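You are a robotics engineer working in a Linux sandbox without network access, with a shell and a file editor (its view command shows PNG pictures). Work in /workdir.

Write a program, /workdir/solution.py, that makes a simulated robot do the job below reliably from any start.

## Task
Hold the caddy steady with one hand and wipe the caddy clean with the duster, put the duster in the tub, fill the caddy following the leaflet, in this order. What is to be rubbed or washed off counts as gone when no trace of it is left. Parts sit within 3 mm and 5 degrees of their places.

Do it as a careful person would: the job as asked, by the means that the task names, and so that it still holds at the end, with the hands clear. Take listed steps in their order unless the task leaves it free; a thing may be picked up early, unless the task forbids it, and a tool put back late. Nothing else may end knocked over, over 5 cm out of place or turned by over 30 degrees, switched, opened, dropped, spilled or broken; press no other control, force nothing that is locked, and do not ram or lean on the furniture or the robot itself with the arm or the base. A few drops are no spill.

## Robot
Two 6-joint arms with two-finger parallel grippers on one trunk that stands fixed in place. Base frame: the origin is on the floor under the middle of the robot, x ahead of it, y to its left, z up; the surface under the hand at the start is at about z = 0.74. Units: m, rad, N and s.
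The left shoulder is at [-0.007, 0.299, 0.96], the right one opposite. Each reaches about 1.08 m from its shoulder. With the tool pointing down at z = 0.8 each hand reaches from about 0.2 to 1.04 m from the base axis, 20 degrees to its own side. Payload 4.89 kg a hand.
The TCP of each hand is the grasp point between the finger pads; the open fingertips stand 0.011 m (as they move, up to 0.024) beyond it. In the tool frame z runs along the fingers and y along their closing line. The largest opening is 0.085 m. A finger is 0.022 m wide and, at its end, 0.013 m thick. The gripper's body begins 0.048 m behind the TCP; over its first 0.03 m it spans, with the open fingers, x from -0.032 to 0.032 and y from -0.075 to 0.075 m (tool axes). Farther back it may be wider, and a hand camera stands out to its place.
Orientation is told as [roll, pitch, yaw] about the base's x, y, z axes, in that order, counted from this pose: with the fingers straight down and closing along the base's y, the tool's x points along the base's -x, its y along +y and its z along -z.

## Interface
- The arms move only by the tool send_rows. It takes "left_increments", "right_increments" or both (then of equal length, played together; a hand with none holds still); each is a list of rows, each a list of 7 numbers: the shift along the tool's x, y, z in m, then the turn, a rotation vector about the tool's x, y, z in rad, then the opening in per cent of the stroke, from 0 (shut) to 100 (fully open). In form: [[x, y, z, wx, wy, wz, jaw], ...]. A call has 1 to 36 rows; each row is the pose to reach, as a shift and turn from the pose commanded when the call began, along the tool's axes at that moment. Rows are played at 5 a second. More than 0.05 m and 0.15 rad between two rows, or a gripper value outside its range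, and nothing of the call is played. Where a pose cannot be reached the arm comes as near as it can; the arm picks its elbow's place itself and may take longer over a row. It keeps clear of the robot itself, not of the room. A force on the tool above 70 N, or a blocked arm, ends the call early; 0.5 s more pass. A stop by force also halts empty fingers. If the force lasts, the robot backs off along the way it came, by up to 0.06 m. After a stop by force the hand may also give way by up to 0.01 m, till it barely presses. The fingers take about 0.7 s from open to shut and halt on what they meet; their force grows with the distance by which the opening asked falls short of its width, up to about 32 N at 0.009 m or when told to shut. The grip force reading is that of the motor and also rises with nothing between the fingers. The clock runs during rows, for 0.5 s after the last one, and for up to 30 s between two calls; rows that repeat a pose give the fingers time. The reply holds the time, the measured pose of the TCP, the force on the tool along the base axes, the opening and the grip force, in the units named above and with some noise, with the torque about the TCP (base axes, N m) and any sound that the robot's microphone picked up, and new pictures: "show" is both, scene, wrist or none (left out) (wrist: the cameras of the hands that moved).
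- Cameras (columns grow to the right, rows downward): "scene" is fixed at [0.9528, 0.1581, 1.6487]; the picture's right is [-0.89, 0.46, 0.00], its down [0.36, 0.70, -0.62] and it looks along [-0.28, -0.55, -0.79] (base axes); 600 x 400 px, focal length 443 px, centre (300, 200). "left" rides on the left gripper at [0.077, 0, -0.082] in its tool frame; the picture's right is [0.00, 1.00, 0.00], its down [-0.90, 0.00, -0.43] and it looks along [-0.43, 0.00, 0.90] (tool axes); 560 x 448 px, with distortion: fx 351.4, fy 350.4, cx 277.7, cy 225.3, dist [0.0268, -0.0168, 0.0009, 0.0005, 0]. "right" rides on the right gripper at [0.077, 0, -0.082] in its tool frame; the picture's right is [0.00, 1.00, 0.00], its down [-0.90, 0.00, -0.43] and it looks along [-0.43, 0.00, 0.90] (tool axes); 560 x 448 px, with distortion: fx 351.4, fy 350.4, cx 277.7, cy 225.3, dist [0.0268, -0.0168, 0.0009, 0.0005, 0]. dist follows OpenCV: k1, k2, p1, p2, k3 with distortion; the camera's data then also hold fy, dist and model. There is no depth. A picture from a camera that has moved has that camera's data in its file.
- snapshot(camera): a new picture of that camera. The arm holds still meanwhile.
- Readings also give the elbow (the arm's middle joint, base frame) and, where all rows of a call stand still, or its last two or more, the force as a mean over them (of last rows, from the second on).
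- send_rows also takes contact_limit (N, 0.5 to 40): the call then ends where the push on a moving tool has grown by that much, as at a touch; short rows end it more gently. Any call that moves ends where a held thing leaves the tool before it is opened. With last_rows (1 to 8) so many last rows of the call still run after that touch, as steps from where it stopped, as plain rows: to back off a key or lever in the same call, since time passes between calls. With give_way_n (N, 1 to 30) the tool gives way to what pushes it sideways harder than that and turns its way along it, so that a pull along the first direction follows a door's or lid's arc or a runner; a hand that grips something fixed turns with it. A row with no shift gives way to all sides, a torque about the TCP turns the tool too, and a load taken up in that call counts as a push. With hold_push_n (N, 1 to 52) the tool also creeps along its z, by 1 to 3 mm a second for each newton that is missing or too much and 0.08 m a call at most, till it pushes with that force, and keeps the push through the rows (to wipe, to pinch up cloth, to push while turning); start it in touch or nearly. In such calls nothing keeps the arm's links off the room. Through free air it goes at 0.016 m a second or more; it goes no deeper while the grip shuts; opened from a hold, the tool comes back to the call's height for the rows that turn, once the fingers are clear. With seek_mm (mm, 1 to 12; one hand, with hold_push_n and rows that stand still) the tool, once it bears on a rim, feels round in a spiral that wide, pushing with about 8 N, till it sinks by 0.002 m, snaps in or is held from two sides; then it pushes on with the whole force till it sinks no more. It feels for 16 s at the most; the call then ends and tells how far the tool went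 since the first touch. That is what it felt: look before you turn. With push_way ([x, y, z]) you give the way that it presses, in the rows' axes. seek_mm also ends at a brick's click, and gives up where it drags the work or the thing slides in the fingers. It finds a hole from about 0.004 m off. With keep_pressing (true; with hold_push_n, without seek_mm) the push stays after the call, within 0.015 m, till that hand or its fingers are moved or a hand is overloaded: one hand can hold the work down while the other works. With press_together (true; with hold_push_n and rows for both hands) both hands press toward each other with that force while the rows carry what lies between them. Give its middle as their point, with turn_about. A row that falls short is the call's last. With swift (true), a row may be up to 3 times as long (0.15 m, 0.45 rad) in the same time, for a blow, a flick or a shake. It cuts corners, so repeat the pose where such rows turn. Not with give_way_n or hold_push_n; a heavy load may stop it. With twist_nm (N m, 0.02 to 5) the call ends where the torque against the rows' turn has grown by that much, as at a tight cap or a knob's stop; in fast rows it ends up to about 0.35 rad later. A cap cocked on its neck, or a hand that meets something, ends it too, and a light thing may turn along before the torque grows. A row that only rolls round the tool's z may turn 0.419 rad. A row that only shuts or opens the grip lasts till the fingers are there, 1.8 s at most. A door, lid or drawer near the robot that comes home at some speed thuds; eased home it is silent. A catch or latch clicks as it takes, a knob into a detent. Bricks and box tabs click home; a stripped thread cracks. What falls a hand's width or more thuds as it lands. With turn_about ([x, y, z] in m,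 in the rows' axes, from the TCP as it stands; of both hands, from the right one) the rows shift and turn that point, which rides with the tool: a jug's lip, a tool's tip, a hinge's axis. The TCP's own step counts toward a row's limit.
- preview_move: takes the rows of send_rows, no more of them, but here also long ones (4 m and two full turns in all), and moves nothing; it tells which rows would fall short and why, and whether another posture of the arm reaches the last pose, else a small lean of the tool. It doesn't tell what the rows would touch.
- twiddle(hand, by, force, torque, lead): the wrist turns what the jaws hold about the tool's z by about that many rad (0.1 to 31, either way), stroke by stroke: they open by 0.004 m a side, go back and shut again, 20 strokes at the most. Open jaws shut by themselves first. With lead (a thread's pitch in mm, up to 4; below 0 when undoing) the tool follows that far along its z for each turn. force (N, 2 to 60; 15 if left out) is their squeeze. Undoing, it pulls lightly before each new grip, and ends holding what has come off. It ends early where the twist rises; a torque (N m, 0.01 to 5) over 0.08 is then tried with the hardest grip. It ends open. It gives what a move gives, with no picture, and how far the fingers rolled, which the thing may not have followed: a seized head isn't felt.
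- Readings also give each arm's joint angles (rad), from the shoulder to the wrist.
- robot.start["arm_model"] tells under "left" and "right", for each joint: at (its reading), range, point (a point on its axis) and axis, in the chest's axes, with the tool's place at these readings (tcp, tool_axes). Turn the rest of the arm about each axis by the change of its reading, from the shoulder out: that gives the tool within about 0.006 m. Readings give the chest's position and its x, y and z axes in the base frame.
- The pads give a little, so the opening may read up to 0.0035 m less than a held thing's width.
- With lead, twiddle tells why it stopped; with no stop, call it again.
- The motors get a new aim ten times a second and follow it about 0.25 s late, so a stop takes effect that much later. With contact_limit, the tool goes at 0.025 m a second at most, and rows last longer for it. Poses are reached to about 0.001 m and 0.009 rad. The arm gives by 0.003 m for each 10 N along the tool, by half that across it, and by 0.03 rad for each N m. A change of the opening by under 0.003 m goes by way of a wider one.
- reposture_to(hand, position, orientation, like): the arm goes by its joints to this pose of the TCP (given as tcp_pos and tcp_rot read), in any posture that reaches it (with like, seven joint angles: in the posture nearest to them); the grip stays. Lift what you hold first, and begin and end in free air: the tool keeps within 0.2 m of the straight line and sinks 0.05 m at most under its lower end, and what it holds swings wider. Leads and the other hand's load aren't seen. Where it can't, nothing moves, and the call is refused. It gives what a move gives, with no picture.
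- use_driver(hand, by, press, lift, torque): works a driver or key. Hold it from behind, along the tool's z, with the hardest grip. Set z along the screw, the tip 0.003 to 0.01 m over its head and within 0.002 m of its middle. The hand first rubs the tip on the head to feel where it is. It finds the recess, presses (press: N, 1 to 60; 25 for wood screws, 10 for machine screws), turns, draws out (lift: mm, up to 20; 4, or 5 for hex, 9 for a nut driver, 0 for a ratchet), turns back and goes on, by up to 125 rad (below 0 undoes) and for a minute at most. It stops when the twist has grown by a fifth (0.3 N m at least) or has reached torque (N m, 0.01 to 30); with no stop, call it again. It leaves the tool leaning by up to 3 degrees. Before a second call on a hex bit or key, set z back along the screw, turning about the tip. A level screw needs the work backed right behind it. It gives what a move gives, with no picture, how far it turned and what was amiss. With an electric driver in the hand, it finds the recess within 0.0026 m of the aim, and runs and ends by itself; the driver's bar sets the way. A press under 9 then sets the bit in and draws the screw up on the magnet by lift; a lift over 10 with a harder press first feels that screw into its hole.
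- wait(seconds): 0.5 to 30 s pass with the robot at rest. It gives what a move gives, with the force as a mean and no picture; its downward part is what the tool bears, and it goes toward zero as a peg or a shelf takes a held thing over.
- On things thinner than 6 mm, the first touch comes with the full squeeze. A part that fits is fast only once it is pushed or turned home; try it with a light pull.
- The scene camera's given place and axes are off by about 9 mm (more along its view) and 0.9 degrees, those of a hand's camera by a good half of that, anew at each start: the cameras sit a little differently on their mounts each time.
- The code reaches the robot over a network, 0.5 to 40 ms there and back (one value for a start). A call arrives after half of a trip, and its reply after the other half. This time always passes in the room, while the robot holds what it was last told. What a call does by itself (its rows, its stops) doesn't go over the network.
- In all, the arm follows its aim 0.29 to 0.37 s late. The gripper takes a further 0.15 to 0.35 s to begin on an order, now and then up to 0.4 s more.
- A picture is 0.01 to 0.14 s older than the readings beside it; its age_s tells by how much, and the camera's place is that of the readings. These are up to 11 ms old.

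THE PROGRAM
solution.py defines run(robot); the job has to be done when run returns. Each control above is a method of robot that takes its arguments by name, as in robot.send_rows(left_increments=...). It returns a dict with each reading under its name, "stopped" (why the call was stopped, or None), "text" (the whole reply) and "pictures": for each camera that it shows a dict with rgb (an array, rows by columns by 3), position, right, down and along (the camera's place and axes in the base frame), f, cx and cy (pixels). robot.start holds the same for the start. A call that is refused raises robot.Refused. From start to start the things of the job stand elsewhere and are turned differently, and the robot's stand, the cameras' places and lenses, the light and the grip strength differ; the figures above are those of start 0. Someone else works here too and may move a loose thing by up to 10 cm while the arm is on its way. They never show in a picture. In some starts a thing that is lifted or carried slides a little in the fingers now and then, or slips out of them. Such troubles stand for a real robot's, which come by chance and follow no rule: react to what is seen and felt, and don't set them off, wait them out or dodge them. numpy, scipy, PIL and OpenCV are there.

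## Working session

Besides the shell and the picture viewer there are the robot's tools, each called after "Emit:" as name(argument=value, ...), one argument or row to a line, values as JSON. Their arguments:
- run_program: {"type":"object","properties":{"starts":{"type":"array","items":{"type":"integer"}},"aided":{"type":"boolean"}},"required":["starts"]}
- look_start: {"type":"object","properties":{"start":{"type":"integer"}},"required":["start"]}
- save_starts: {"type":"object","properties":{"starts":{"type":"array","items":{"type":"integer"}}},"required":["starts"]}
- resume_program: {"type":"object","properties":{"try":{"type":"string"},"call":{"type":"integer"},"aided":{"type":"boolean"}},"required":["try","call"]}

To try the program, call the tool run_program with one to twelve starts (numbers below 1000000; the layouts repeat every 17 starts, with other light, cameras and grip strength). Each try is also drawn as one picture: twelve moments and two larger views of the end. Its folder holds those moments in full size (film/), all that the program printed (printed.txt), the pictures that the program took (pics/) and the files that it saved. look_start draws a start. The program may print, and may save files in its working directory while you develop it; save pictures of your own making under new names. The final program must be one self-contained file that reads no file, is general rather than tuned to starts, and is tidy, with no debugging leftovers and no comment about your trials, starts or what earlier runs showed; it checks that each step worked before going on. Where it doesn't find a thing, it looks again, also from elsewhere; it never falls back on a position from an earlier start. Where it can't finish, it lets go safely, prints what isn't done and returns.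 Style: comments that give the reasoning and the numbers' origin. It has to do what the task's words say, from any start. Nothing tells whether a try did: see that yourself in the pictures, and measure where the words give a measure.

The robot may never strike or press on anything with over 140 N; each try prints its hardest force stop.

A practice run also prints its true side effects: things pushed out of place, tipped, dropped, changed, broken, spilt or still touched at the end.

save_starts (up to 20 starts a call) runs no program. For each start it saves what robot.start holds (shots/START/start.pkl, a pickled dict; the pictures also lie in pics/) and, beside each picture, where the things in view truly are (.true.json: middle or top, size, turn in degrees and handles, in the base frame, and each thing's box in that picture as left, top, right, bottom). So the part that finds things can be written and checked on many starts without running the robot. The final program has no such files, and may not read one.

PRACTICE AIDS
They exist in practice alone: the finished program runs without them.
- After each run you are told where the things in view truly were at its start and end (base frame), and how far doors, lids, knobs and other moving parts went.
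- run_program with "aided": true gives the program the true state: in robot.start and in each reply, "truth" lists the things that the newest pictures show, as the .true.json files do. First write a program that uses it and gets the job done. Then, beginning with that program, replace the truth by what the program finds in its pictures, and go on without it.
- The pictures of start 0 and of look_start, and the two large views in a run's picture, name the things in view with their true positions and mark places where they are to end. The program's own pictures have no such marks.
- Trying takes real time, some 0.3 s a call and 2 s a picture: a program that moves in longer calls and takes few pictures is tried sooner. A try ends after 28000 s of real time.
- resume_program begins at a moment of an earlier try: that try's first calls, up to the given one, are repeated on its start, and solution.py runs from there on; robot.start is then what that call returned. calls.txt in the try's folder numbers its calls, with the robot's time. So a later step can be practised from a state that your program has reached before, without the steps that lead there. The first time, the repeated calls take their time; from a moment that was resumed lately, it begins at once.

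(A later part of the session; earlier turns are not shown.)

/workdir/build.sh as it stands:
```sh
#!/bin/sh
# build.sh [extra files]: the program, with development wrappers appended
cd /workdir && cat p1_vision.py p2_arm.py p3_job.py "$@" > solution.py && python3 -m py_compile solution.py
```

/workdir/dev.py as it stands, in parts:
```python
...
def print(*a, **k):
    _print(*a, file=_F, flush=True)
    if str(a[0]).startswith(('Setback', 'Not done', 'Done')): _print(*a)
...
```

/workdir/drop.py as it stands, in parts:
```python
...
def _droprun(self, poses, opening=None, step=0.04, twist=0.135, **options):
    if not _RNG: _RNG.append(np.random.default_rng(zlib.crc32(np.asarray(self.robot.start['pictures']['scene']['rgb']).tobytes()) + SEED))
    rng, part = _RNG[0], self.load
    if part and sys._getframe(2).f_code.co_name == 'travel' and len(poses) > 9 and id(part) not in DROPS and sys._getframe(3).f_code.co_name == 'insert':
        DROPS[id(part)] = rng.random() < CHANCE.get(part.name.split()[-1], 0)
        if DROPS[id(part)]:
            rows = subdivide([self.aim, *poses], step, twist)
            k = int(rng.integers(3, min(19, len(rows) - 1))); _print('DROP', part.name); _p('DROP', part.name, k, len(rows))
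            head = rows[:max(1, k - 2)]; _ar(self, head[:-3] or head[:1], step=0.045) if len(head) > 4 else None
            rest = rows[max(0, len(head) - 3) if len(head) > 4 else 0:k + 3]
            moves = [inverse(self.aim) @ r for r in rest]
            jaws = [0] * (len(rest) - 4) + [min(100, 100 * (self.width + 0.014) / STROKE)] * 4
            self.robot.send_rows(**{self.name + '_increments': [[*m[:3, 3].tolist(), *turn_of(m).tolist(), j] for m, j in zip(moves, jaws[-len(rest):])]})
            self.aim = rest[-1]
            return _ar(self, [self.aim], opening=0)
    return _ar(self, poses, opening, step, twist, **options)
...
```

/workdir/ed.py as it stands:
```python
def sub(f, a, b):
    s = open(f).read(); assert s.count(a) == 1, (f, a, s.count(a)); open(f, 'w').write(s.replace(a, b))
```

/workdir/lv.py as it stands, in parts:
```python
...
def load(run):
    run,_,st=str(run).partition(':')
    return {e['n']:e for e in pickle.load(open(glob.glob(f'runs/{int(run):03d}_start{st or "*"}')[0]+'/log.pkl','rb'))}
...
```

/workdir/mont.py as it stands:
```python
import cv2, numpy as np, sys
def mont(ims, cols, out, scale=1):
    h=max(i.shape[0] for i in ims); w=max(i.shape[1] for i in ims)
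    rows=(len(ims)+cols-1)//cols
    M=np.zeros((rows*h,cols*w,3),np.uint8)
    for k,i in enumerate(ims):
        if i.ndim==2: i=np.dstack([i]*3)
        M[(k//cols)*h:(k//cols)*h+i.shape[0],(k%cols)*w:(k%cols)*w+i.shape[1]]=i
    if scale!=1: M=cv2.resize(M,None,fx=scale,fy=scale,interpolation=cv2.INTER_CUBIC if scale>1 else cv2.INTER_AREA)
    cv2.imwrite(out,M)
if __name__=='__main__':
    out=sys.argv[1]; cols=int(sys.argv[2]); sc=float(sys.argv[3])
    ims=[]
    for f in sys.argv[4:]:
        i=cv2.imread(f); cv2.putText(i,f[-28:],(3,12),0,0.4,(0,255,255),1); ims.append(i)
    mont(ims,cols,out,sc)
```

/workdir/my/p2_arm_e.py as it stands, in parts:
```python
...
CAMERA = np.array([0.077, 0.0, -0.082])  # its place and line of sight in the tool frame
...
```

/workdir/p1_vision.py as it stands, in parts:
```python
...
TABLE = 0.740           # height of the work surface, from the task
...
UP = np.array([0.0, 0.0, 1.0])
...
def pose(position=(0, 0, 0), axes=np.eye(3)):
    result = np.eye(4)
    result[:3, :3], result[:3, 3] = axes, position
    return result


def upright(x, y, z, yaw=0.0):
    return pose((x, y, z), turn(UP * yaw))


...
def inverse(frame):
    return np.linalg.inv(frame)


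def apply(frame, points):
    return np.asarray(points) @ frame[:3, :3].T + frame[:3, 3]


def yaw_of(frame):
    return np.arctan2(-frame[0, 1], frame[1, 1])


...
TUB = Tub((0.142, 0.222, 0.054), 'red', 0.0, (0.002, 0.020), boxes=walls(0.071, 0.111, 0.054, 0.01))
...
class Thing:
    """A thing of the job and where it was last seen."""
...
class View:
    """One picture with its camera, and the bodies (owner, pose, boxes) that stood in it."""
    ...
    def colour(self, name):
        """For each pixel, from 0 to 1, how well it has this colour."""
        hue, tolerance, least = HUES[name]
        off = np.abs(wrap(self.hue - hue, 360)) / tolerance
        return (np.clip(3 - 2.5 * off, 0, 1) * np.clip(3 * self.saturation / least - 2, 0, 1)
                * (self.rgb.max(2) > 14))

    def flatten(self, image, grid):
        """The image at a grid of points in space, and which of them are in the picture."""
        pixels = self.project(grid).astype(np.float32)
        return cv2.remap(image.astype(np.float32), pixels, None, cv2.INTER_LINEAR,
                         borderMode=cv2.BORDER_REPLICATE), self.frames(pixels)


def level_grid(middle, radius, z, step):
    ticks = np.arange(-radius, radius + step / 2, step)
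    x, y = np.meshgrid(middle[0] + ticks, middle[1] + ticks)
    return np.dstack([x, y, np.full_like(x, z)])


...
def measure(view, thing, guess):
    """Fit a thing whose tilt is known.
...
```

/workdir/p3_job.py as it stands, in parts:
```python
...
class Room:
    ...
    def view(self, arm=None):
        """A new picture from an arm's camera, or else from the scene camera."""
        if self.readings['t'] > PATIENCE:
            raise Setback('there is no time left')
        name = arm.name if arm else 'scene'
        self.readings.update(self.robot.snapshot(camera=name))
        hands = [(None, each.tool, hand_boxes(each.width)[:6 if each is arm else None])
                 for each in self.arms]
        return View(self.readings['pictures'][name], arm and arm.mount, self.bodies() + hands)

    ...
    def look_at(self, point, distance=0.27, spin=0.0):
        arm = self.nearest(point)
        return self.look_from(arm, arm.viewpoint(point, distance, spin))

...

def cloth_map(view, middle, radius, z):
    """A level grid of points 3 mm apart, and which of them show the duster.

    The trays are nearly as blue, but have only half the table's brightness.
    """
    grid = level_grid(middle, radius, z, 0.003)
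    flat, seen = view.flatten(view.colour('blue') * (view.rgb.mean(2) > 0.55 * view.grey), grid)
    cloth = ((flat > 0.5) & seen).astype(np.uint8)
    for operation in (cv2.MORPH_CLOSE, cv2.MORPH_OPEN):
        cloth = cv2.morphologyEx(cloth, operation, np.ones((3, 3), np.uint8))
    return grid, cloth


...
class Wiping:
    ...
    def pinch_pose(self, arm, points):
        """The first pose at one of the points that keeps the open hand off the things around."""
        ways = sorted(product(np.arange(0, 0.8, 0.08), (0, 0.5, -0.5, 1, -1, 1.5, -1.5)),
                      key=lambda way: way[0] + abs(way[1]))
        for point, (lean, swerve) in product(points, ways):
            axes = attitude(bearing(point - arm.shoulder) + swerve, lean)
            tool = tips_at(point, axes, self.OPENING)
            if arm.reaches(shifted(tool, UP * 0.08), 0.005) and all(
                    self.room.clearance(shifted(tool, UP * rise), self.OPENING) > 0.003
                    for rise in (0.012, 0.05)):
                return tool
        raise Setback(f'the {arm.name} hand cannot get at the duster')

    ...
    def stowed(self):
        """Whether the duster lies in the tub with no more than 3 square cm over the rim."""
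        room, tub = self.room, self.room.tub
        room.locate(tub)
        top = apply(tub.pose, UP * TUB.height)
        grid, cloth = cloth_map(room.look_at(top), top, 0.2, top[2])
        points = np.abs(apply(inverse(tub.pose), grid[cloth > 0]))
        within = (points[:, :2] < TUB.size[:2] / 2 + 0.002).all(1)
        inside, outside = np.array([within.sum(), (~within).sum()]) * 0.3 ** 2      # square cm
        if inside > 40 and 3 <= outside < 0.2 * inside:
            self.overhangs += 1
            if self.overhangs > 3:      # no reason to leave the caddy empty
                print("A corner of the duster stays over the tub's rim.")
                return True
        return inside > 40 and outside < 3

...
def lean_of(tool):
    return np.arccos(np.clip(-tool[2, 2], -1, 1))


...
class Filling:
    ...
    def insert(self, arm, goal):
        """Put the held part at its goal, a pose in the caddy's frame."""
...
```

View /workdir/runs/037_start128/film.png

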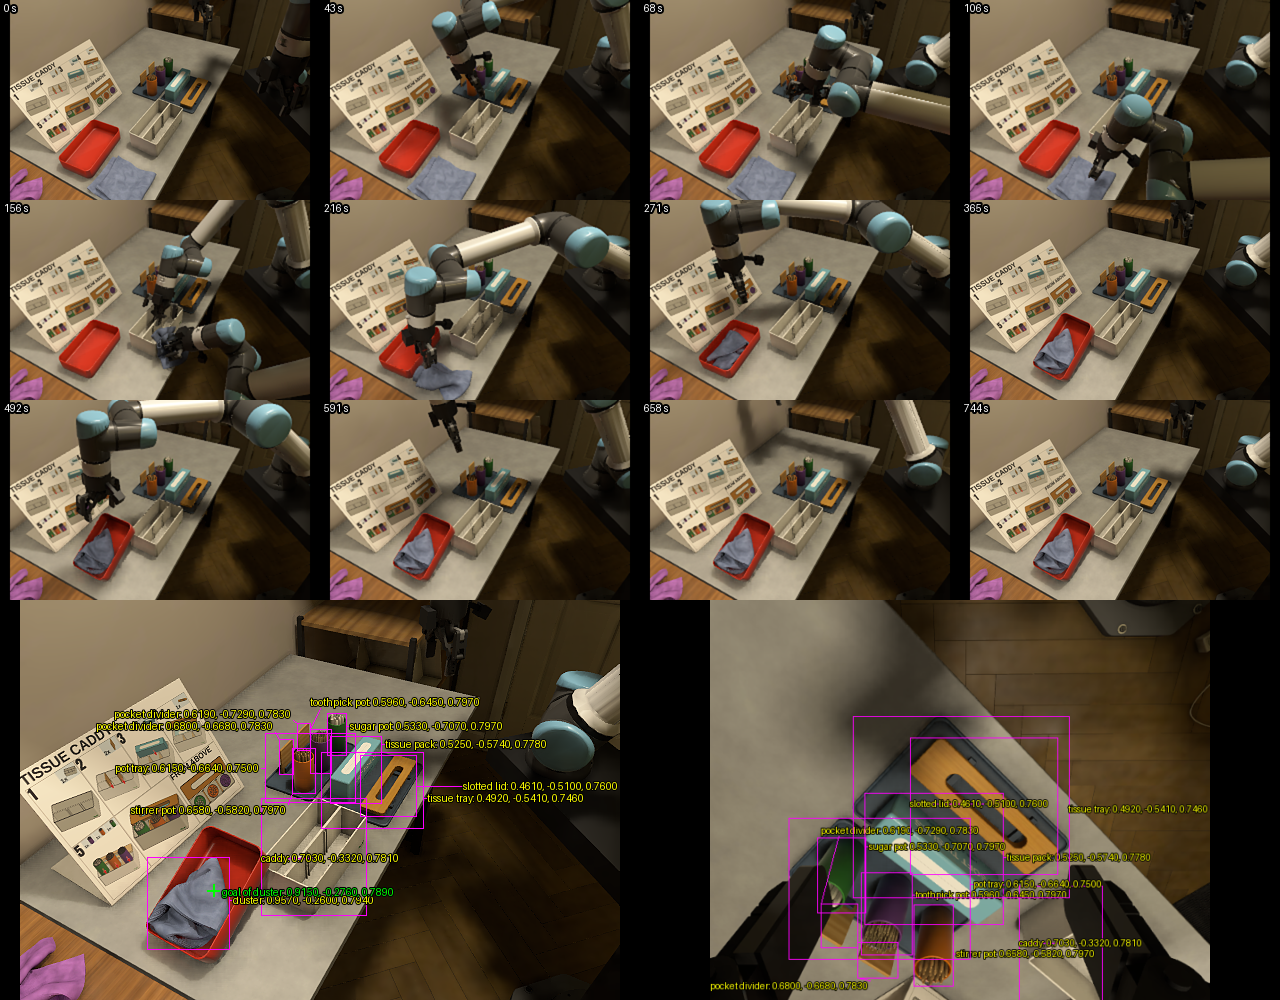

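```bash
cd /workdir; ls runs/037_start128/pics | grep png | head -40 | tr '\n' ' '; echo; sed -n '60,130p' runs/037_start128/calls.txt | tr '\n' ';' | sed 's/send_rows/r/g; s/snapshot/SNAP/g'
```

```text
000_left.png 000_right.png 000_scene.png 001_scene.png 005_right.png 008_right.png 011_right.png 015_right.png 018_right.png 024_left.png 027_left.png 031_left.png 034_left.png 040_right.png 041_scene.png 043_right.png 049_left.png 060_right.png 064_right.png 087_right.png 099_right.png 101_right.png 103_right.png 105_right.png 107_right.png 110_right.png 112_right.png 120_right.png 134_right.png 136_right.png 138_right.png 140_right.png 143_right.png 145_right.png 147_right.png 149_right.png 152_right.png 154_right.png 156_right.png 159_right.png 
60 173.6 s r;61 174.9 s r;62 176.4 s r;63 181.5 s r;64 182.4 s r;65 182.4 s SNAP;66 184.4 s r;67 186.3 s r;68 190.4 s r;69 191.9 s r;70 194.2 s r;71 199.3 s r;72 200.8 s r;73 204.7 s r;74 204.8 s SNAP;75 206.6 s r;76 206.6 s SNAP;77 209.4 s r;78 209.4 s SNAP;79 211.6 s r;80 211.6 s SNAP;81 214.2 s r;82 214.2 s SNAP;83 216.2 s r;84 216.2 s SNAP;85 218.4 s r;86 218.4 s SNAP;87 220.4 s r;88 224.0 s r;89 225.5 s r;90 228.8 s r;91 231.7 s r;92 234.6 s r;93 234.6 s SNAP;94 237.1 s r;95 239.0 s r;96 242.9 s r;97 245.0 s r;98 246.9 s r;99 251.8 s r;100 254.4 s r;101 257.3 s r;102 258.8 s r;103 260.9 s r;104 263.8 s r;105 263.8 s SNAP;106 265.6 s r;107 265.6 s SNAP;108 267.4 s r;109 267.4 s SNAP;110 269.3 s r;111 269.3 s SNAP;112 271.3 s r;113 271.3 s SNAP;114 275.4 s r;115 275.5 s SNAP;116 279.5 s r;117 279.5 s SNAP;118 283.5 s r;119 283.5 s SNAP;120 287.5 s r;121 287.5 s SNAP;122 292.7 s r;123 292.7 s SNAP;124 295.6 s r;125 295.6 s SNAP;126 301.0 s r;127 302.1 s r;128 302.1 s SNAP;129 304.3 s r;130 307.6 s r;
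```

```bash
cd /workdir; ls runs/037_start128/pics | grep png | sed -n '26,52p' | tr '\n' ' '; P=runs/037_start128/pics; python3 mont.py my/a.png 3 0.9 $P/120_right.png $P/134_right.png $P/136_right.png $P/138_right.png $P/145_right.png $P/149_right.png $P/152_right.png $P/154_right.png $P/156_right.png; echo;  sed -n '128,160p' runs/037_start128/calls.txt | tr '\n' ';' | sed 's/send_rows/r/g; s/snapshot/SNAP/g'
```

```text
110_right.png 112_right.png 120_right.png 134_right.png 136_right.png 138_right.png 140_right.png 143_right.png 145_right.png 147_right.png 149_right.png 152_right.png 154_right.png 156_right.png 159_right.png 167_right.png 181_right.png 183_right.png 185_right.png 189_right.png 191_scene.png 193_right.png 196_left.png 199_left.png 201_left.png 204_right.png 206_right.png 
128 302.1 s SNAP;129 304.3 s r;130 307.6 s r;131 309.1 s r;132 312.3 s r;133 313.3 s r;134 317.4 s r;135 317.4 s SNAP;136 320.4 s r;137 322.3 s r;138 324.6 s r;139 326.4 s r;140 328.4 s r;141 333.1 s r;142 334.3 s r;143 337.4 s r;144 338.9 s r;145 341.2 s r;146 344.7 s r;147 344.7 s SNAP;148 347.2 s r;149 347.2 s SNAP;150 352.1 s r;151 352.1 s SNAP;152 358.0 s r;153 359.5 s r;154 359.5 s SNAP;155 365.3 s r;156 365.3 s SNAP;157 373.2 s r;158 373.2 s SNAP;159 378.5 s r;160 383.9 s r;
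```

View /workdir/my/a.png

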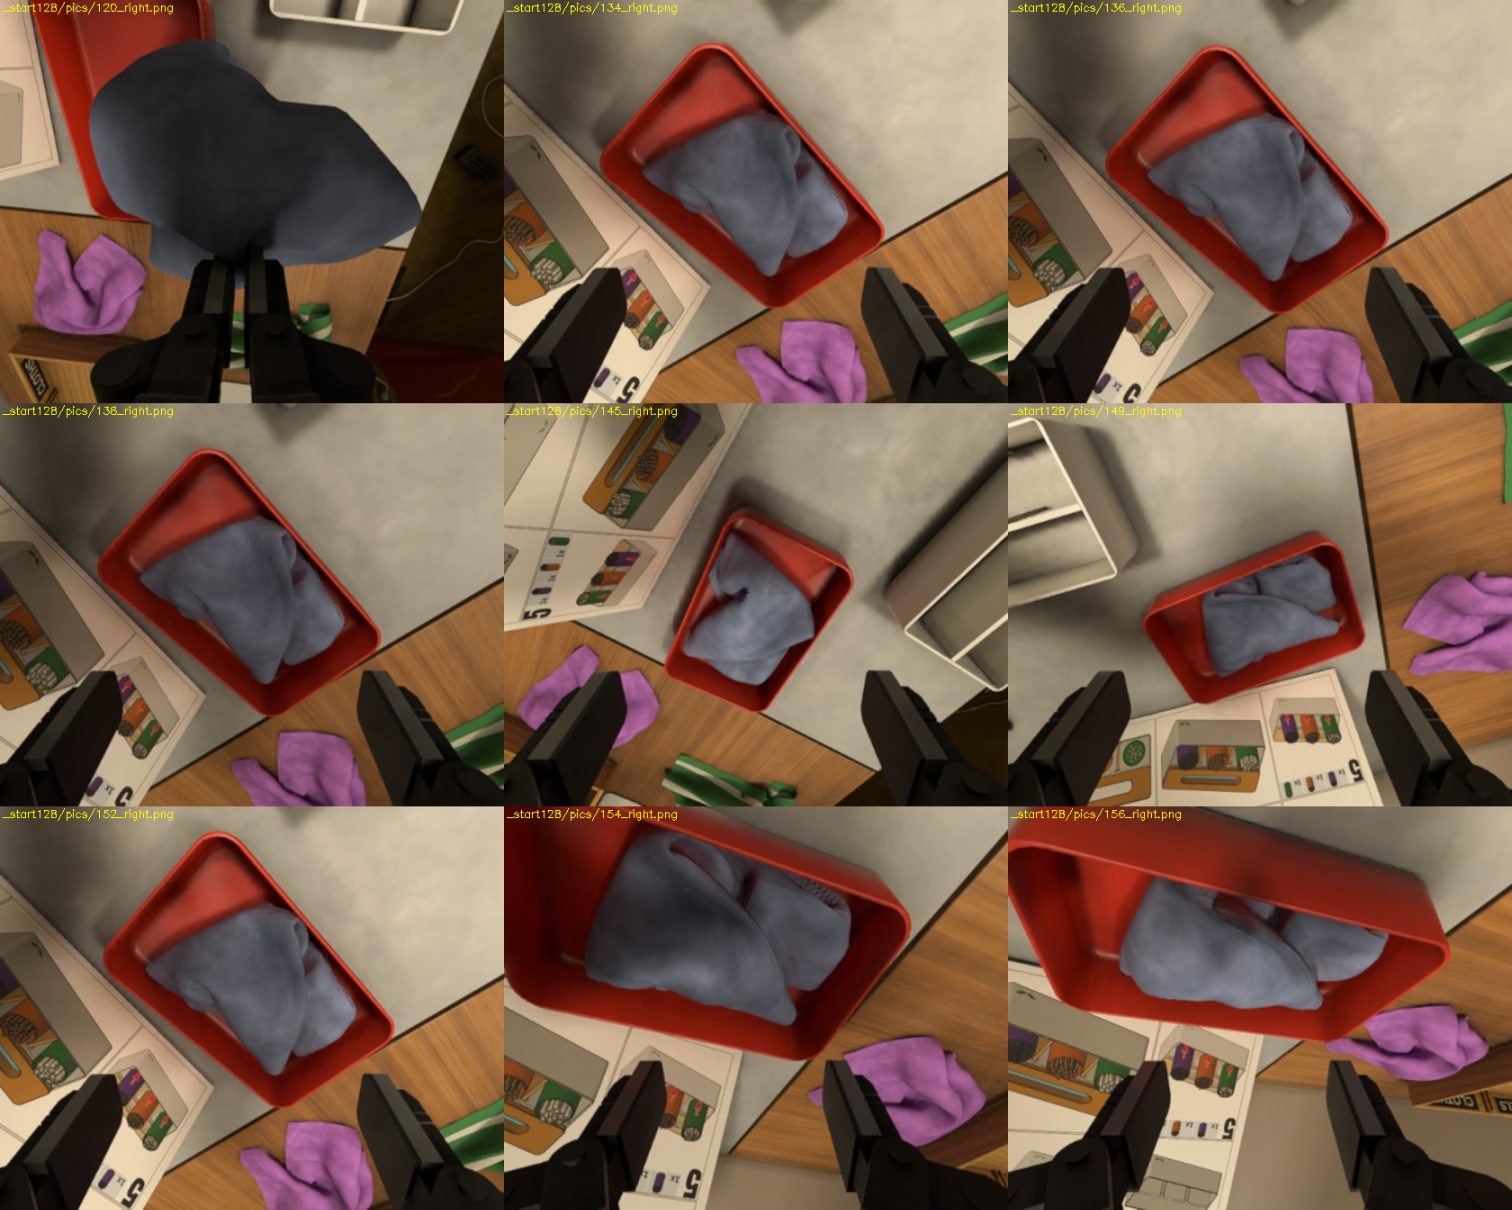

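```bash
cd /workdir; cat runs/037_start128/pics/136_right.json | head -c 700; echo; cat > t25.py <<'EOF'
import json,sys
exec(open('p1_vision.py').read()+open('p2_arm.py').read()+open('p3_job.py').read())
from mont import mont
def pic(f):
    d=json.load(open(f+'.json')); d['rgb']=cv2.imread(f+'.png')[:,:,::-1]; return d
if __name__=='__main__':
  ims=[]
  for n in (134,136,138,140,145,152):
    v=View(pic(f'runs/037_start128/pics/{n}_right'),np.eye(4))
    tub=Thing('tub',TUB); tub.pose=upright(0.975,-0.316,TABLE,np.radians(-41))
    f=measure(v,tub,tub.pose); print(n,f.pose[:3,3].round(3),round(np.degrees(yaw_of(f.pose)),1),round(f.worth,2),round(v.grey))
    top=apply(f.pose,UP*TUB.height); grid,cloth=cloth_map(v,top,0.2,top[2])
    p=np.abs(apply(inverse(f.pose),grid[cloth>0])); w=(p[:,:2]<TUB.size[:2]/2+0.002).all(1); print('  in/out',w.sum()*0.09,(~w).sum()*0.09)
    m=(v.colour('blue')>0.5); b=v.rgb.mean(2)>0.55*v.grey
    print('  blue px',m.sum(),'bright',(m&b).sum(), np.percentile(v.rgb.mean(2)[m]/v.grey,(10,50,90)).round(2))
    im=np.clip(v.rgb,0,255).astype(np.uint8)[:,:,::-1].copy(); im[m&b]=(0,255,0); im[m&~b]=(255,0,0); ims.append(im)
  mont(ims,3,'my/a.png',0.8)
EOF
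python3 t25.py
```

```text
{"position": [0.8616, -0.3276, 1.0369], "right": [-0.1143, 0.9934, -0.002], "down": [0.8967, 0.104, 0.4302], "along": [0.4277, 0.0474, -0.9027], "f": 351.4, "cx": 277.7, "cy": 225.3, "fy": 350.4, "dist": [0.0268, -0.0168, 0.0009, 0.0005, 0], "model": "radial", "age_s": 0.025}
134 [ 0.979 -0.32   0.74 ] -40.7 0.71 182
  in/out 26.099999999999998 0.0
  blue px 15691 bright 3761 [0.4  0.5  0.59]
136 [ 0.979 -0.32   0.74 ] -40.7 0.71 175
  in/out 35.82 0.0
  blue px 17176 bright 5815 [0.44 0.52 0.61]
138 [ 0.979 -0.32   0.74 ] -40.7 0.71 153
  in/out 31.86 0.0
  blue px 17066 bright 5095 [0.43 0.51 0.6 ]
140 [ 0.979 -0.32   0.74 ] -40.7 0.71 167
  in/out 33.21 0.0
  blue px 17240 bright 5562 [0.44 0.52 0.61]
145 [ 0.981 -0.311  0.74 ] -40.3 0.77 157
  in/out 107.91 0.0
  blue px 9060 bright 8965 [0.61 0.73 0.85]
152 [ 0.979 -0.32   0.74 ] -40.7 0.71 181
  in/out 35.91 0.0
  blue px 17546 bright 5713 [0.43 0.51 0.64]
```

View /workdir/my/a.png

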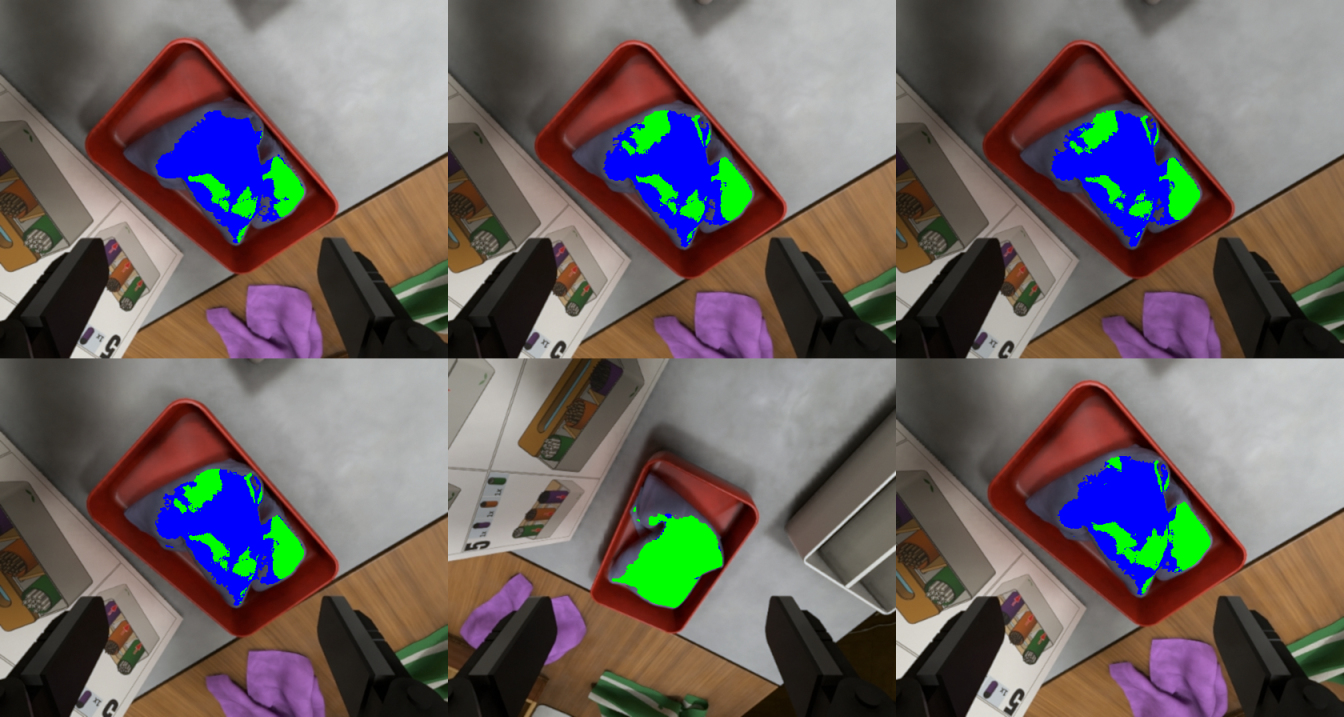

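```bash
cd /workdir; cat > t26.py <<'EOF'
from t25 import *
import glob,re,os
from multiprocessing import Pool
def cm(view, middle, radius, z, cut):
    grid = level_grid(middle, radius, z, 0.003)
    flat, seen = view.flatten(view.colour('blue') * (view.rgb.mean(2) > cut * view.grey), grid)
    cloth = ((flat > 0.5) & seen).astype(np.uint8)
    for operation in (cv2.MORPH_CLOSE, cv2.MORPH_OPEN):
        cloth = cv2.morphologyEx(cloth, operation, np.ones((3, 3), np.uint8))
    return grid, cloth
def one(d):
    out=[]
    fs=sorted(glob.glob(d+'/pics/*_left.json')+glob.glob(d+'/pics/*_right.json'))
    for f in fs:
        if not os.path.basename(f)[:3].isdigit() or int(os.path.basename(f)[:3])<85: continue
        j=json.load(open(f))
        if 'position' not in j: continue
        top=np.array(j['position'])+0.27*np.array(j['along'])
        if abs(top[2]-(TABLE+TUB.height))>0.004 or top[0]<0.85 or not(top[1]>0.35 or -0.45<top[1]<-0.2): continue
        v=View(pic(f[:-5]),np.eye(4)); tub=Thing('tub',TUB)
        fit=max((measure(v,tub,upright(*top[:2],TABLE,np.radians(y))) for y in ((-4,0,4) if top[1]>0 else (-49,-45,-41))),key=lambda f:f.worth)
        if fit.worth<0.5: continue
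        r=[]
        for cut in (0.55,0.3,0):
            t=apply(fit.pose,UP*TUB.height); grid,cloth=cm(v,t,0.2,t[2],cut)
            p=np.abs(apply(inverse(fit.pose),grid[cloth>0])); w=(p[:,:2]<TUB.size[:2]/2+0.002).all(1); r.append('%3.0f/%.1f'%(w.sum()*0.09,(~w).sum()*0.09))
        out.append(os.path.basename(f)[:3]+' '+' '.join(r))
    return d[5:]+': '+' | '.join(out[1::2][:3])
if __name__=='__main__':
    with Pool(4) as p:
        for s in p.map(one,sorted(glob.glob('runs/03[23457]_start*'))): print(s)
    for n in (154,156):
        j=pic(f'runs/037_start128/pics/{n}_right'); v=View(j); 
        R=np.array([[0,1,0],[-0.9,0,-0.43],[-0.43,0,0.9]]).T; tool=v.camera@inverse(pose(CAMERA,R))
        T=upright(0.975,-0.316,TABLE,np.radians(-41)); L=inverse(T)@tool
        k=(L[2,3]-0.01)/-L[2,2]; print(n,'lean',np.degrees(lean_of(tool)).round(),'z',L[:3,2].round(2),'closing',L[:3,1].round(2),'aim',(L[:3,3]+k*L[:3,2]).round(3))
EOF
python3 t26.py
```

```text
032_start100: 098 118/0.0 127/0.0 127/0.0 | 319 121/0.0 128/0.0 128/0.0
032_start101: 
032_start102: 099   0/83.5   0/94.5   0/95.9 | 129 102/0.0 136/0.0 136/0.0 | 339  98/0.0 136/0.0 136/0.0
032_start103: 097 100/0.0 102/0.0 102/0.0 | 330 101/0.0 102/0.0 102/0.0
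032_start104: 098  92/0.0  97/0.0  97/0.0 | 326  94/0.0 100/0.0 100/0.0
032_start105: 100 130/0.0 138/0.0 138/0.0 | 315 131/0.0 139/0.0 139/0.0
032_start106: 099 128/0.0 135/0.0 135/0.0 | 309 129/0.0 135/0.0 135/0.0
032_start107: 102 118/0.0 119/0.0 119/0.0 | 314 116/0.0 118/0.0 118/0.0
032_start108: 099 122/0.0 129/0.0 129/0.0 | 312 125/0.0 130/0.0 130/0.0
032_start109: 100  88/0.0  89/0.0  89/0.0 | 383  86/0.0  86/0.0  86/0.0
033_start101: 
033_start102: 094  74/0.0  92/0.0  92/0.0
033_start103: 094 143/0.0 147/0.0 147/0.0
033_start106: 096 105/0.0 109/0.0 109/0.0
033_start16: 094  81/0.0 116/0.0 116/0.0
033_start26: 096  63/0.0 112/0.0 112/0.0
033_start33: 094  79/0.0 109/0.0 109/0.0
033_start9: 094  77/0.0 116/0.0 116/0.0
034_start101: 333  50/0.0  94/0.0  94/0.0
034_start104: 105 109/0.0 115/0.0 115/0.0 | 401 108/0.0 115/0.0 115/0.0
034_start109: 107  98/0.0 100/0.0 100/0.0 | 326  96/0.0  99/0.0  99/0.0
034_start110: 105 112/0.0 122/0.0 122/0.0 | 362 113/0.0 121/0.0 121/0.0
034_start111: 099   0/110.7   0/124.6   0/127.0 | 130  64/0.0 129/0.0 129/0.0 | 342  63/0.0 126/0.0 126/0.0
034_start112: 106 111/0.0 117/0.0 117/0.0 | 320 112/0.0 117/0.0 117/0.0
034_start113: 105 123/0.0 138/0.0 138/0.0 | 328 124/0.0 136/0.0 136/0.0
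034_start114: 106 102/0.0 104/0.0 104/0.0 | 334 103/0.0 106/0.0 106/0.0
034_start115: 117 114/0.0 119/0.0 119/0.0 | 334 118/0.0 121/0.0 121/0.0
034_start116: 104 122/0.0 128/0.0 128/0.0 | 321 122/0.0 128/0.0 128/0.0
035_start52: 
035_start58: 
035_start67: 
035_start68: 
035_start69: 
035_start70: 
037_start120: 105  94/0.0 108/0.0 108/0.0 | 328 100/0.0 111/0.0 111/0.0
037_start121: 107 108/0.0 121/0.0 121/0.0 | 309 108/0.0 121/0.0 121/0.0
037_start122: 105 112/0.0 120/0.0 120/0.0 | 337 114/0.0 119/0.0 119/0.0
037_start123: 109 104/0.0 111/0.0 111/0.0 | 372 105/0.0 110/0.0 110/0.0
037_start124: 105 108/0.0 113/0.0 113/0.0 | 333 109/0.0 112/0.0 112/0.0
037_start125: 
037_start126: 107 113/0.0 121/0.0 121/0.0 | 332 112/0.0 119/0.0 119/0.0
037_start127: 105 109/0.0 120/0.0 120/0.0 | 325 112/0.0 119/0.0 119/0.0
037_start128: 101   0/122.8   0/126.6   0/127.4 | 136  36/0.0 111/0.0 111/0.0 | 140  33/0.0 110/0.0 110/0.0
037_start129: 107 120/0.0 126/0.0 126/0.0 | 324 120/0.0 124/0.0 124/0.0
154 lean 18.0 z [ 0.3   0.11 -0.95] closing [-0.33  0.94  0.  ] aim [0.024 0.042 0.01 ]
156 lean 36.0 z [ 0.57  0.19 -0.8 ] closing [-0.31  0.95  0.  ] aim [0.036 0.024 0.01 ]
```

```bash
cd /workdir; cat > /tmp/e.py <<'EOF'
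import sys; sys.path.insert(0, '/workdir')
from ed import sub
J = 'p3_job.py'
sub(J, '''def cloth_map(view, middle, radius, z):
    """A level grid of points 3 mm apart, and which of them show the duster.

    The trays are nearly as blue, but have only half the table's brightness.
    """
    grid = level_grid(middle, radius, z, 0.003)
    flat, seen = view.flatten(view.colour('blue') * (view.rgb.mean(2) > 0.55 * view.grey), grid)
''', '''def cloth_map(view, middle, radius, z, darkest=0.55):
    """A level grid of points 3 mm apart, and which of them show the duster.

    The trays are nearly as blue, but have only half the table's brightness; `darkest`
    is the least share of it that counts.
    """
    grid = level_grid(middle, radius, z, 0.003)
    flat, seen = view.flatten(view.colour('blue') * (view.rgb.mean(2) > darkest * view.grey), grid)
''')
sub(J, '''        grid, cloth = cloth_map(room.look_at(top), top, 0.2, top[2])
''', '''        # No tray is near the tub, and the hand's shadow may halve the duster's brightness.
        grid, cloth = cloth_map(room.look_at(top), top, 0.2, top[2], darkest=0.3)
''')
sub(J, '''        for point, (lean, swerve) in product(points, ways):
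''', '''        for point, (lean, swerve) in product(points, ways):
            in_tub = (np.abs(apply(inverse(self.room.tub.pose), point)) < TUB.size / 2).all()
            if in_tub and lean > 0.35:      # the camera would sink below the rim and could catch it
                continue
''')
EOF
python3 /tmp/e.py; ./build.sh; awk 'length>100' solution.py; cp solution.py my/final_038.py; diff my/final_037.py solution.py
```

```text
1178c1178
< def cloth_map(view, middle, radius, z):
---
> def cloth_map(view, middle, radius, z, darkest=0.55):
1181c1181,1182
<     The trays are nearly as blue, but have only half the table's brightness.
---
>     The trays are nearly as blue, but have only half the table's brightness; `darkest`
>     is the least share of it that counts.
1184c1185
<     flat, seen = view.flatten(view.colour('blue') * (view.rgb.mean(2) > 0.55 * view.grey), grid)
---
>     flat, seen = view.flatten(view.colour('blue') * (view.rgb.mean(2) > darkest * view.grey), grid)
1246a1248,1250
>             in_tub = (np.abs(apply(inverse(self.room.tub.pose), point)) < TUB.size / 2).all()
>             if in_tub and lean > 0.35:      # the camera would sink below the rim and could catch it
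>                 continue
1381c1385,1386
<         grid, cloth = cloth_map(room.look_at(top), top, 0.2, top[2])
---
>         # No tray is near the tub, and the hand's shadow may halve the duster's brightness.
>         grid, cloth = cloth_map(room.look_at(top), top, 0.2, top[2], darkest=0.3)
```

Emit:
run_program(
  starts=[130,131,132,133,134,135,136,137,138,145],
)

```text
start 130: the program ran to its end; ended at 635 s after 283 calls; force stops 0; side effects: none; picture: runs/038_start130/film.png
truly, at the start (base frame, m): caddy middle [0.732, 0.267, 0.781], turned -107.0 degrees; duster middle [0.724, 0.524, 0.747]; duster tub top [0.92, 0.455, 0.744], turned -90.0 degrees; pocket divider middle [0.953, 0.008, 0.783], turned -90.0 degrees; pocket divider middle [0.953, -0.078, 0.783], turned -90.0 degrees; tissue pack middle [0.777, -0.035, 0.778], turned -90.0 degrees; slotted lid middle [0.686, -0.035, 0.76], turned -90.0 degrees; sugar pot middle [0.877, -0.123, 0.797], turned -90.0 degrees; stirrer pot middle [0.877, 0.053, 0.797], turned -90.0 degrees; toothpick pot middle [0.877, -0.035, 0.797], turned -90.0 degrees
truly, at the end (base frame, m): caddy middle [0.733, 0.267, 0.781], turned -107.0 degrees; duster middle [0.921, 0.452, 0.767]; duster tub top [0.92, 0.455, 0.744], turned -90.0 degrees; pocket divider middle [0.714, 0.312, 0.782], turned -17.0 degrees; pocket divider middle [0.693, 0.24, 0.782], turned -17.0 degrees; tissue pack middle [0.764, 0.259, 0.777], turned -106.0 degrees; slotted lid middle [0.764, 0.257, 0.823], turned -107.0 degrees; sugar pot middle [0.725, 0.347, 0.796], turned -106.0 degrees; stirrer pot middle [0.704, 0.276, 0.796], turned -107.0 degrees; toothpick pot middle [0.682, 0.204, 0.796], turned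 -106.0 degrees
Done.

start 131: the program ran to its end; ended at 594 s after 269 calls; force stops 0; side effects: none; picture: runs/038_start131/film.png
truly, at the start (base frame, m): caddy middle [0.737, 0.249, 0.781], turned -70.0 degrees; duster middle [0.724, 0.524, 0.747]; duster tub top [0.923, 0.452, 0.744], turned -90.0 degrees; pocket divider middle [0.953, 0.008, 0.783], turned -90.0 degrees; pocket divider middle [0.953, -0.078, 0.783], turned -90.0 degrees; tissue pack middle [0.777, -0.035, 0.778], turned -90.0 degrees; slotted lid middle [0.686, -0.035, 0.76], turned -90.0 degrees; sugar pot middle [0.877, -0.123, 0.797], turned -90.0 degrees; stirrer pot middle [0.877, 0.053, 0.797], turned -90.0 degrees; toothpick pot middle [0.877, -0.035, 0.797], turned -90.0 degrees
truly, at the end (base frame, m): caddy middle [0.737, 0.248, 0.781], turned -70.0 degrees; duster middle [0.926, 0.444, 0.766]; pocket divider middle [0.696, 0.273, 0.782], turned -160.0 degrees; pocket divider middle [0.721, 0.203, 0.782], turned 20.0 degrees; tissue pack middle [0.766, 0.259, 0.777], turned -70.0 degrees; slotted lid middle [0.767, 0.259, 0.823], turned -70.0 degrees; sugar pot middle [0.682, 0.307, 0.796], turned -64.0 degrees; stirrer pot middle [0.708, 0.238, 0.796], turned -70.0 degrees; toothpick pot middle [0.732, 0.168, 0.796], turned -64.0 degrees
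Done.

start 132: the program ran to its end; ended at 618 s after 270 calls; force stops 0; side effects: none; picture: runs/038_start132/film.png
truly, at the start (base frame, m): caddy middle [0.726, 0.26, 0.781], turned -102.0 degrees; duster middle [0.724, 0.524, 0.747]; duster tub top [0.903, 0.461, 0.744], turned -91.0 degrees; pocket divider middle [0.953, 0.008, 0.783], turned -90.0 degrees; pocket divider middle [0.953, -0.078, 0.783], turned -90.0 degrees; tissue pack middle [0.777, -0.035, 0.778], turned -90.0 degrees; slotted lid middle [0.686, -0.035, 0.76], turned -90.0 degrees; sugar pot middle [0.877, -0.123, 0.797], turned -90.0 degrees; stirrer pot middle [0.877, 0.053, 0.797], turned -90.0 degrees; toothpick pot middle [0.877, -0.035, 0.797], turned -90.0 degrees; tub middle [0.903, 0.461, 0.767], turned -91.0 degrees; tissue tray middle [0.73, -0.035, 0.746], turned -90.0 degrees; tea towel middle [0.754, 0.812, 0.758]
truly, at the end (base frame, m): caddy middle [0.726, 0.26, 0.781], turned -102.0 degrees; duster middle [0.904, 0.454, 0.767]; tissue pack middle [0.756, 0.255, 0.777], turned -102.0 degrees; slotted lid middle [0.756, 0.254, 0.823], turned -102.0 degrees; sugar pot middle [0.71, 0.34, 0.796], turned -102.0 degrees; stirrer pot middle [0.696, 0.266, 0.796], turned -102.0 degrees; toothpick pot middle [0.68, 0.194, 0.796], turned -101.0 degrees
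Done.

start 133: the program ran to its end; ended at 642 s after 278 calls; force stops 0; side effects: none; picture: runs/038_start133/film.png
truly, at the start (base frame, m): caddy middle [0.735, 0.232, 0.781], turned -97.0 degrees; duster middle [0.724, 0.524, 0.747]; duster tub top [0.917, 0.484, 0.744], turned -87.0 degrees; pocket divider middle [0.953, 0.008, 0.783], turned -90.0 degrees; pocket divider middle [0.953, -0.078, 0.783], turned -90.0 degrees; tissue pack middle [0.777, -0.035, 0.778], turned -90.0 degrees; slotted lid middle [0.686, -0.035, 0.76], turned -90.0 degrees; sugar pot middle [0.877, -0.123, 0.797], turned -90.0 degrees; stirrer pot middle [0.877, 0.053, 0.797], turned -90.0 degrees; toothpick pot middle [0.877, -0.035, 0.797], turned -90.0 degrees; tissue tray middle [0.73, -0.035, 0.746], turned -90.0 degrees
truly, at the end (base frame, m): caddy middle [0.736, 0.231, 0.781], turned -97.0 degrees; duster middle [0.918, 0.477, 0.766]; duster tub top [0.917, 0.484, 0.744], turned -87.0 degrees; pocket divider middle [0.71, 0.271, 0.782], turned -7.0 degrees; pocket divider middle [0.702, 0.198, 0.782], turned -7.0 degrees; tissue pack middle [0.767, 0.227, 0.777], turned -97.0 degrees; slotted lid middle [0.767, 0.227, 0.823], turned -97.0 degrees; sugar pot middle [0.713, 0.308, 0.796], turned -97.0 degrees; stirrer pot middle [0.705, 0.234, 0.796], turned -97.0 degrees; toothpick pot middle [0.695, 0.161, 0.796], turned -97.0 degrees
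Done.

start 134: the program ran to its end; ended at 626 s after 277 calls; force stops 0; side effects: none; picture: runs/038_start134/film.png
truly, at the start (base frame, m): caddy middle [0.726, 0.259, 0.781], turned -102.0 degrees; duster middle [0.724, 0.524, 0.747]; duster tub top [0.908, 0.443, 0.744], turned -87.0 degrees; pocket divider middle [0.963, 0.016, 0.783], turned -90.0 degrees; pocket divider middle [0.963, -0.07, 0.783], turned -90.0 degrees; tissue pack middle [0.779, -0.043, 0.778], turned -88.0 degrees; slotted lid middle [0.688, -0.047, 0.76], turned -88.0 degrees; sugar pot middle [0.887, -0.114, 0.797], turned -90.0 degrees; stirrer pot middle [0.887, 0.062, 0.797], turned -90.0 degrees; toothpick pot middle [0.887, -0.026, 0.797], turned -90.0 degrees
truly, at the end (base frame, m): caddy middle [0.724, 0.262, 0.781], turned -102.0 degrees; duster middle [0.909, 0.439, 0.767]; duster tub top [0.908, 0.443, 0.744], turned -87.0 degrees; pocket divider middle [0.702, 0.304, 0.782], turned -12.0 degrees; pocket divider middle [0.687, 0.232, 0.782], turned -12.0 degrees; tissue pack middle [0.755, 0.256, 0.777], turned -102.0 degrees; slotted lid middle [0.755, 0.255, 0.823], turned -102.0 degrees; sugar pot middle [0.708, 0.341, 0.796], turned -103.0 degrees; stirrer pot middle [0.693, 0.268, 0.796], turned -103.0 degrees; toothpick pot middle [0.678, 0.196, 0.796], turned -104.0 degrees
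Done.

start 135: the program ran to its end; ended at 1827 s after 624 calls; force stops 0; side effects: caddy divider0 on the floor; picture: runs/038_start135/film.png
truly, at the start (base frame, m): caddy middle [0.687, -0.334, 0.781], turned -144.0 degrees; duster middle [0.883, -0.141, 0.747]; duster tub top [0.978, -0.329, 0.744], turned -134.0 degrees; pocket divider middle [0.691, -0.679, 0.783], turned -134.0 degrees; pocket divider middle [0.631, -0.741, 0.783], turned -134.0 degrees; tissue pack middle [0.527, -0.579, 0.778], turned -132.0 degrees; slotted lid middle [0.46, -0.518, 0.76], turned -132.0 degrees; sugar pot middle [0.545, -0.72, 0.797], turned -134.0 degrees; stirrer pot middle [0.668, -0.594, 0.797], turned -134.0 degrees; toothpick pot middle [0.606, -0.657, 0.797], turned -134.0 degrees; tissue tray middle [0.492, -0.548, 0.746], turned -132.0 degrees; pot tray middle [0.626, -0.676, 0.75], turned -134.0 degrees
truly, at the end (base frame, m): caddy middle [0.688, -0.335, 0.781], turned -145.0 degrees; duster middle [0.984, -0.323, 0.768]; pocket divider middle [0.64, -0.332, 0.782], turned -55.0 degrees; tissue pack middle [0.527, -0.579, 0.778], turned -132.0 degrees; slotted lid middle [0.46, -0.518, 0.76], turned -132.0 degrees; sugar pot middle [0.545, -0.72, 0.797], turned -134.0 degrees; stirrer pot middle [0.668, -0.594, 0.797], turned -134.0 degrees; toothpick pot middle [0.606, -0.657, 0.797], turned -134.0 degrees; tissue tray middle [0.492, -0.548, 0.746], turned -132.0 degrees; pot tray middle [0.627, -0.676, 0.75], turned -134.0 degrees
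Setback: the divider slipped out of the right hand
Setback: the divider was not found
Setback: the divider was not found
Setback: the divider was not found
Setback: the divider was not found
Setback: there is no time left
Setback: there is no time left
Setback: there is no time left
Not done: put in the divider, put in the tissue pack, put in the lid, put in the purple pot, put in the orange pot, put in the green pot, check the lid, check the purple pot, check the orange pot, check the green pot, check the duster

start 136: the program ran to its end; ended at 592 s after 287 calls; force stops 0; side effects: none; picture: runs/038_start136/film.png
truly, at the start (base frame, m): caddy middle [0.708, -0.338, 0.781], turned -131.0 degrees; duster middle [0.883, -0.141, 0.747]; duster tub top [0.96, -0.336, 0.744], turned -134.0 degrees; pocket divider middle [0.685, -0.674, 0.783], turned -136.0 degrees; pocket divider middle [0.623, -0.733, 0.783], turned -136.0 degrees; tissue pack middle [0.525, -0.574, 0.778], turned -135.0 degrees; slotted lid middle [0.461, -0.51, 0.76], turned -135.0 degrees; sugar pot middle [0.538, -0.709, 0.797], turned -136.0 degrees; stirrer pot middle [0.665, -0.588, 0.797], turned -136.0 degrees; toothpick pot middle [0.601, -0.649, 0.797], turned -136.0 degrees; tissue tray middle [0.492, -0.541, 0.746], turned -135.0 degrees; pot tray middle [0.621, -0.669, 0.75], turned -136.0 degrees
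truly, at the end (base frame, m): caddy middle [0.707, -0.338, 0.781], turned -131.0 degrees; duster middle [0.97, -0.331, 0.768]; duster tub top [0.96, -0.336, 0.744], turned -134.0 degrees; pocket divider middle [0.708, -0.29, 0.782], turned -41.0 degrees; pocket divider middle [0.659, -0.346, 0.782], turned -41.0 degrees; tissue pack middle [0.73, -0.358, 0.777], turned -130.0 degrees; slotted lid middle [0.731, -0.359, 0.823], turned -131.0 degrees; sugar pot middle [0.732, -0.261, 0.796], turned -132.0 degrees; stirrer pot middle [0.683, -0.318, 0.796], turned -131.0 degrees; toothpick pot middle [0.636, -0.373, 0.796], turned -132.0 degrees; tissue tray middle [0.492, -0.541, 0.746], turned -135.0 degrees; pot tray middle [0.621, -0.669, 0.75], turned -136.0 degrees
Done.

start 137: the program ran to its end; ended at 651 s after 289 calls; force stops 0; side effects: none; picture: runs/038_start137/film.png
truly, at the start (base frame, m): caddy middle [0.752, 0.224, 0.781], turned -88.0 degrees; duster middle [0.724, 0.524, 0.747]; duster tub top [0.923, 0.45, 0.744], turned -89.0 degrees; pocket divider middle [0.963, 0.008, 0.783], turned -90.0 degrees; pocket divider middle [0.963, -0.078, 0.783], turned -90.0 degrees; tissue pack middle [0.776, -0.035, 0.778], turned -89.0 degrees; slotted lid middle [0.685, -0.036, 0.76], turned -89.0 degrees; sugar pot middle [0.888, -0.124, 0.797], turned -90.0 degrees; stirrer pot middle [0.886, 0.052, 0.797], turned -90.0 degrees; toothpick pot middle [0.887, -0.036, 0.797], turned -90.0 degrees
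truly, at the end (base frame, m): caddy middle [0.754, 0.222, 0.781], turned -89.0 degrees; duster middle [0.925, 0.449, 0.767]; pocket divider middle [0.722, 0.258, 0.782], turned 1.0 degrees; pocket divider middle [0.724, 0.184, 0.782], turned 1.0 degrees; tissue pack middle [0.785, 0.222, 0.777], turned -88.0 degrees; slotted lid middle [0.784, 0.222, 0.823], turned -89.0 degrees; sugar pot middle [0.721, 0.295, 0.796], turned -88.0 degrees; stirrer pot middle [0.723, 0.221, 0.796], turned -89.0 degrees; toothpick pot middle [0.724, 0.146, 0.796], turned -89.0 degrees
Done.

start 138: the program ran to its end; ended at 791 s after 337 calls; force stops 0; side effects: none; picture: runs/038_start138/film.png
truly, at the start (base frame, m): caddy middle [0.741, 0.253, 0.781], turned -103.0 degrees; duster middle [0.724, 0.524, 0.747]; duster tub top [0.922, 0.483, 0.744], turned -94.0 degrees; pocket divider middle [0.953, 0.008, 0.783], turned -90.0 degrees; pocket divider middle [0.953, -0.078, 0.783], turned -90.0 degrees; tissue pack middle [0.777, -0.035, 0.778], turned -90.0 degrees; slotted lid middle [0.686, -0.035, 0.76], turned -90.0 degrees; sugar pot middle [0.877, -0.123, 0.797], turned -90.0 degrees; stirrer pot middle [0.877, 0.053, 0.797], turned -90.0 degrees; toothpick pot middle [0.877, -0.035, 0.797], turned -90.0 degrees; tissue tray middle [0.73, -0.035, 0.746], turned -90.0 degrees
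truly, at the end (base frame, m): caddy middle [0.742, 0.251, 0.781], turned -103.0 degrees; duster middle [0.923, 0.481, 0.768]; pocket divider middle [0.721, 0.294, 0.782], turned -13.0 degrees; pocket divider middle [0.704, 0.223, 0.782], turned -13.0 degrees; tissue pack middle [0.772, 0.245, 0.777], turned -103.0 degrees; slotted lid middle [0.772, 0.244, 0.823], turned -103.0 degrees; sugar pot middle [0.731, 0.331, 0.796], turned 178.0 degrees; stirrer pot middle [0.711, 0.259, 0.796], turned -98.0 degrees; toothpick pot middle [0.695, 0.186, 0.796], turned -104.0 degrees
Setback: the green pot slipped out of the left hand
Setback: the green pot slipped out of the left hand
Done.

start 145: the program ran to its end; ended at 659 s after 312 calls; force stops 0; side effects: none; picture: runs/038_start145/film.png
truly, at the start (base frame, m): caddy middle [0.704, -0.332, 0.781], turned -137.0 degrees; duster middle [0.883, -0.141, 0.747]; duster tub top [0.975, -0.316, 0.744], turned -131.0 degrees; pocket divider middle [0.68, -0.668, 0.783], turned -135.0 degrees; pocket divider middle [0.619, -0.729, 0.783], turned -135.0 degrees; tissue pack middle [0.525, -0.574, 0.778], turned -135.0 degrees; slotted lid middle [0.461, -0.51, 0.76], turned -135.0 degrees; sugar pot middle [0.533, -0.707, 0.797], turned -135.0 degrees; stirrer pot middle [0.658, -0.582, 0.797], turned -135.0 degrees; toothpick pot middle [0.596, -0.645, 0.797], turned -135.0 degrees; tissue tray middle [0.492, -0.541, 0.746], turned -135.0 degrees
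truly, at the end (base frame, m): caddy middle [0.755, -0.27, 0.781], turned -136.0 degrees; duster middle [0.978, -0.318, 0.766]; duster tub top [0.976, -0.316, 0.744], turned -131.0 degrees; pocket divider middle [0.761, -0.222, 0.782], turned -47.0 degrees; pocket divider middle [0.708, -0.273, 0.782], turned -47.0 degrees; tissue pack middle [0.777, -0.293, 0.777], turned -136.0 degrees; slotted lid middle [0.778, -0.292, 0.823], turned -136.0 degrees; sugar pot middle [0.788, -0.196, 0.796], turned -142.0 degrees; stirrer pot middle [0.734, -0.247, 0.796], turned -137.0 degrees; toothpick pot middle [0.68, -0.298, 0.796], turned -141.0 degrees; tissue tray middle [0.492, -0.541, 0.746], turned -135.0 degrees; pot tray middle [0.615, -0.664, 0.75], turned -135.0 degrees
Setback: the fingers missed the caddy's wall
Done.
```

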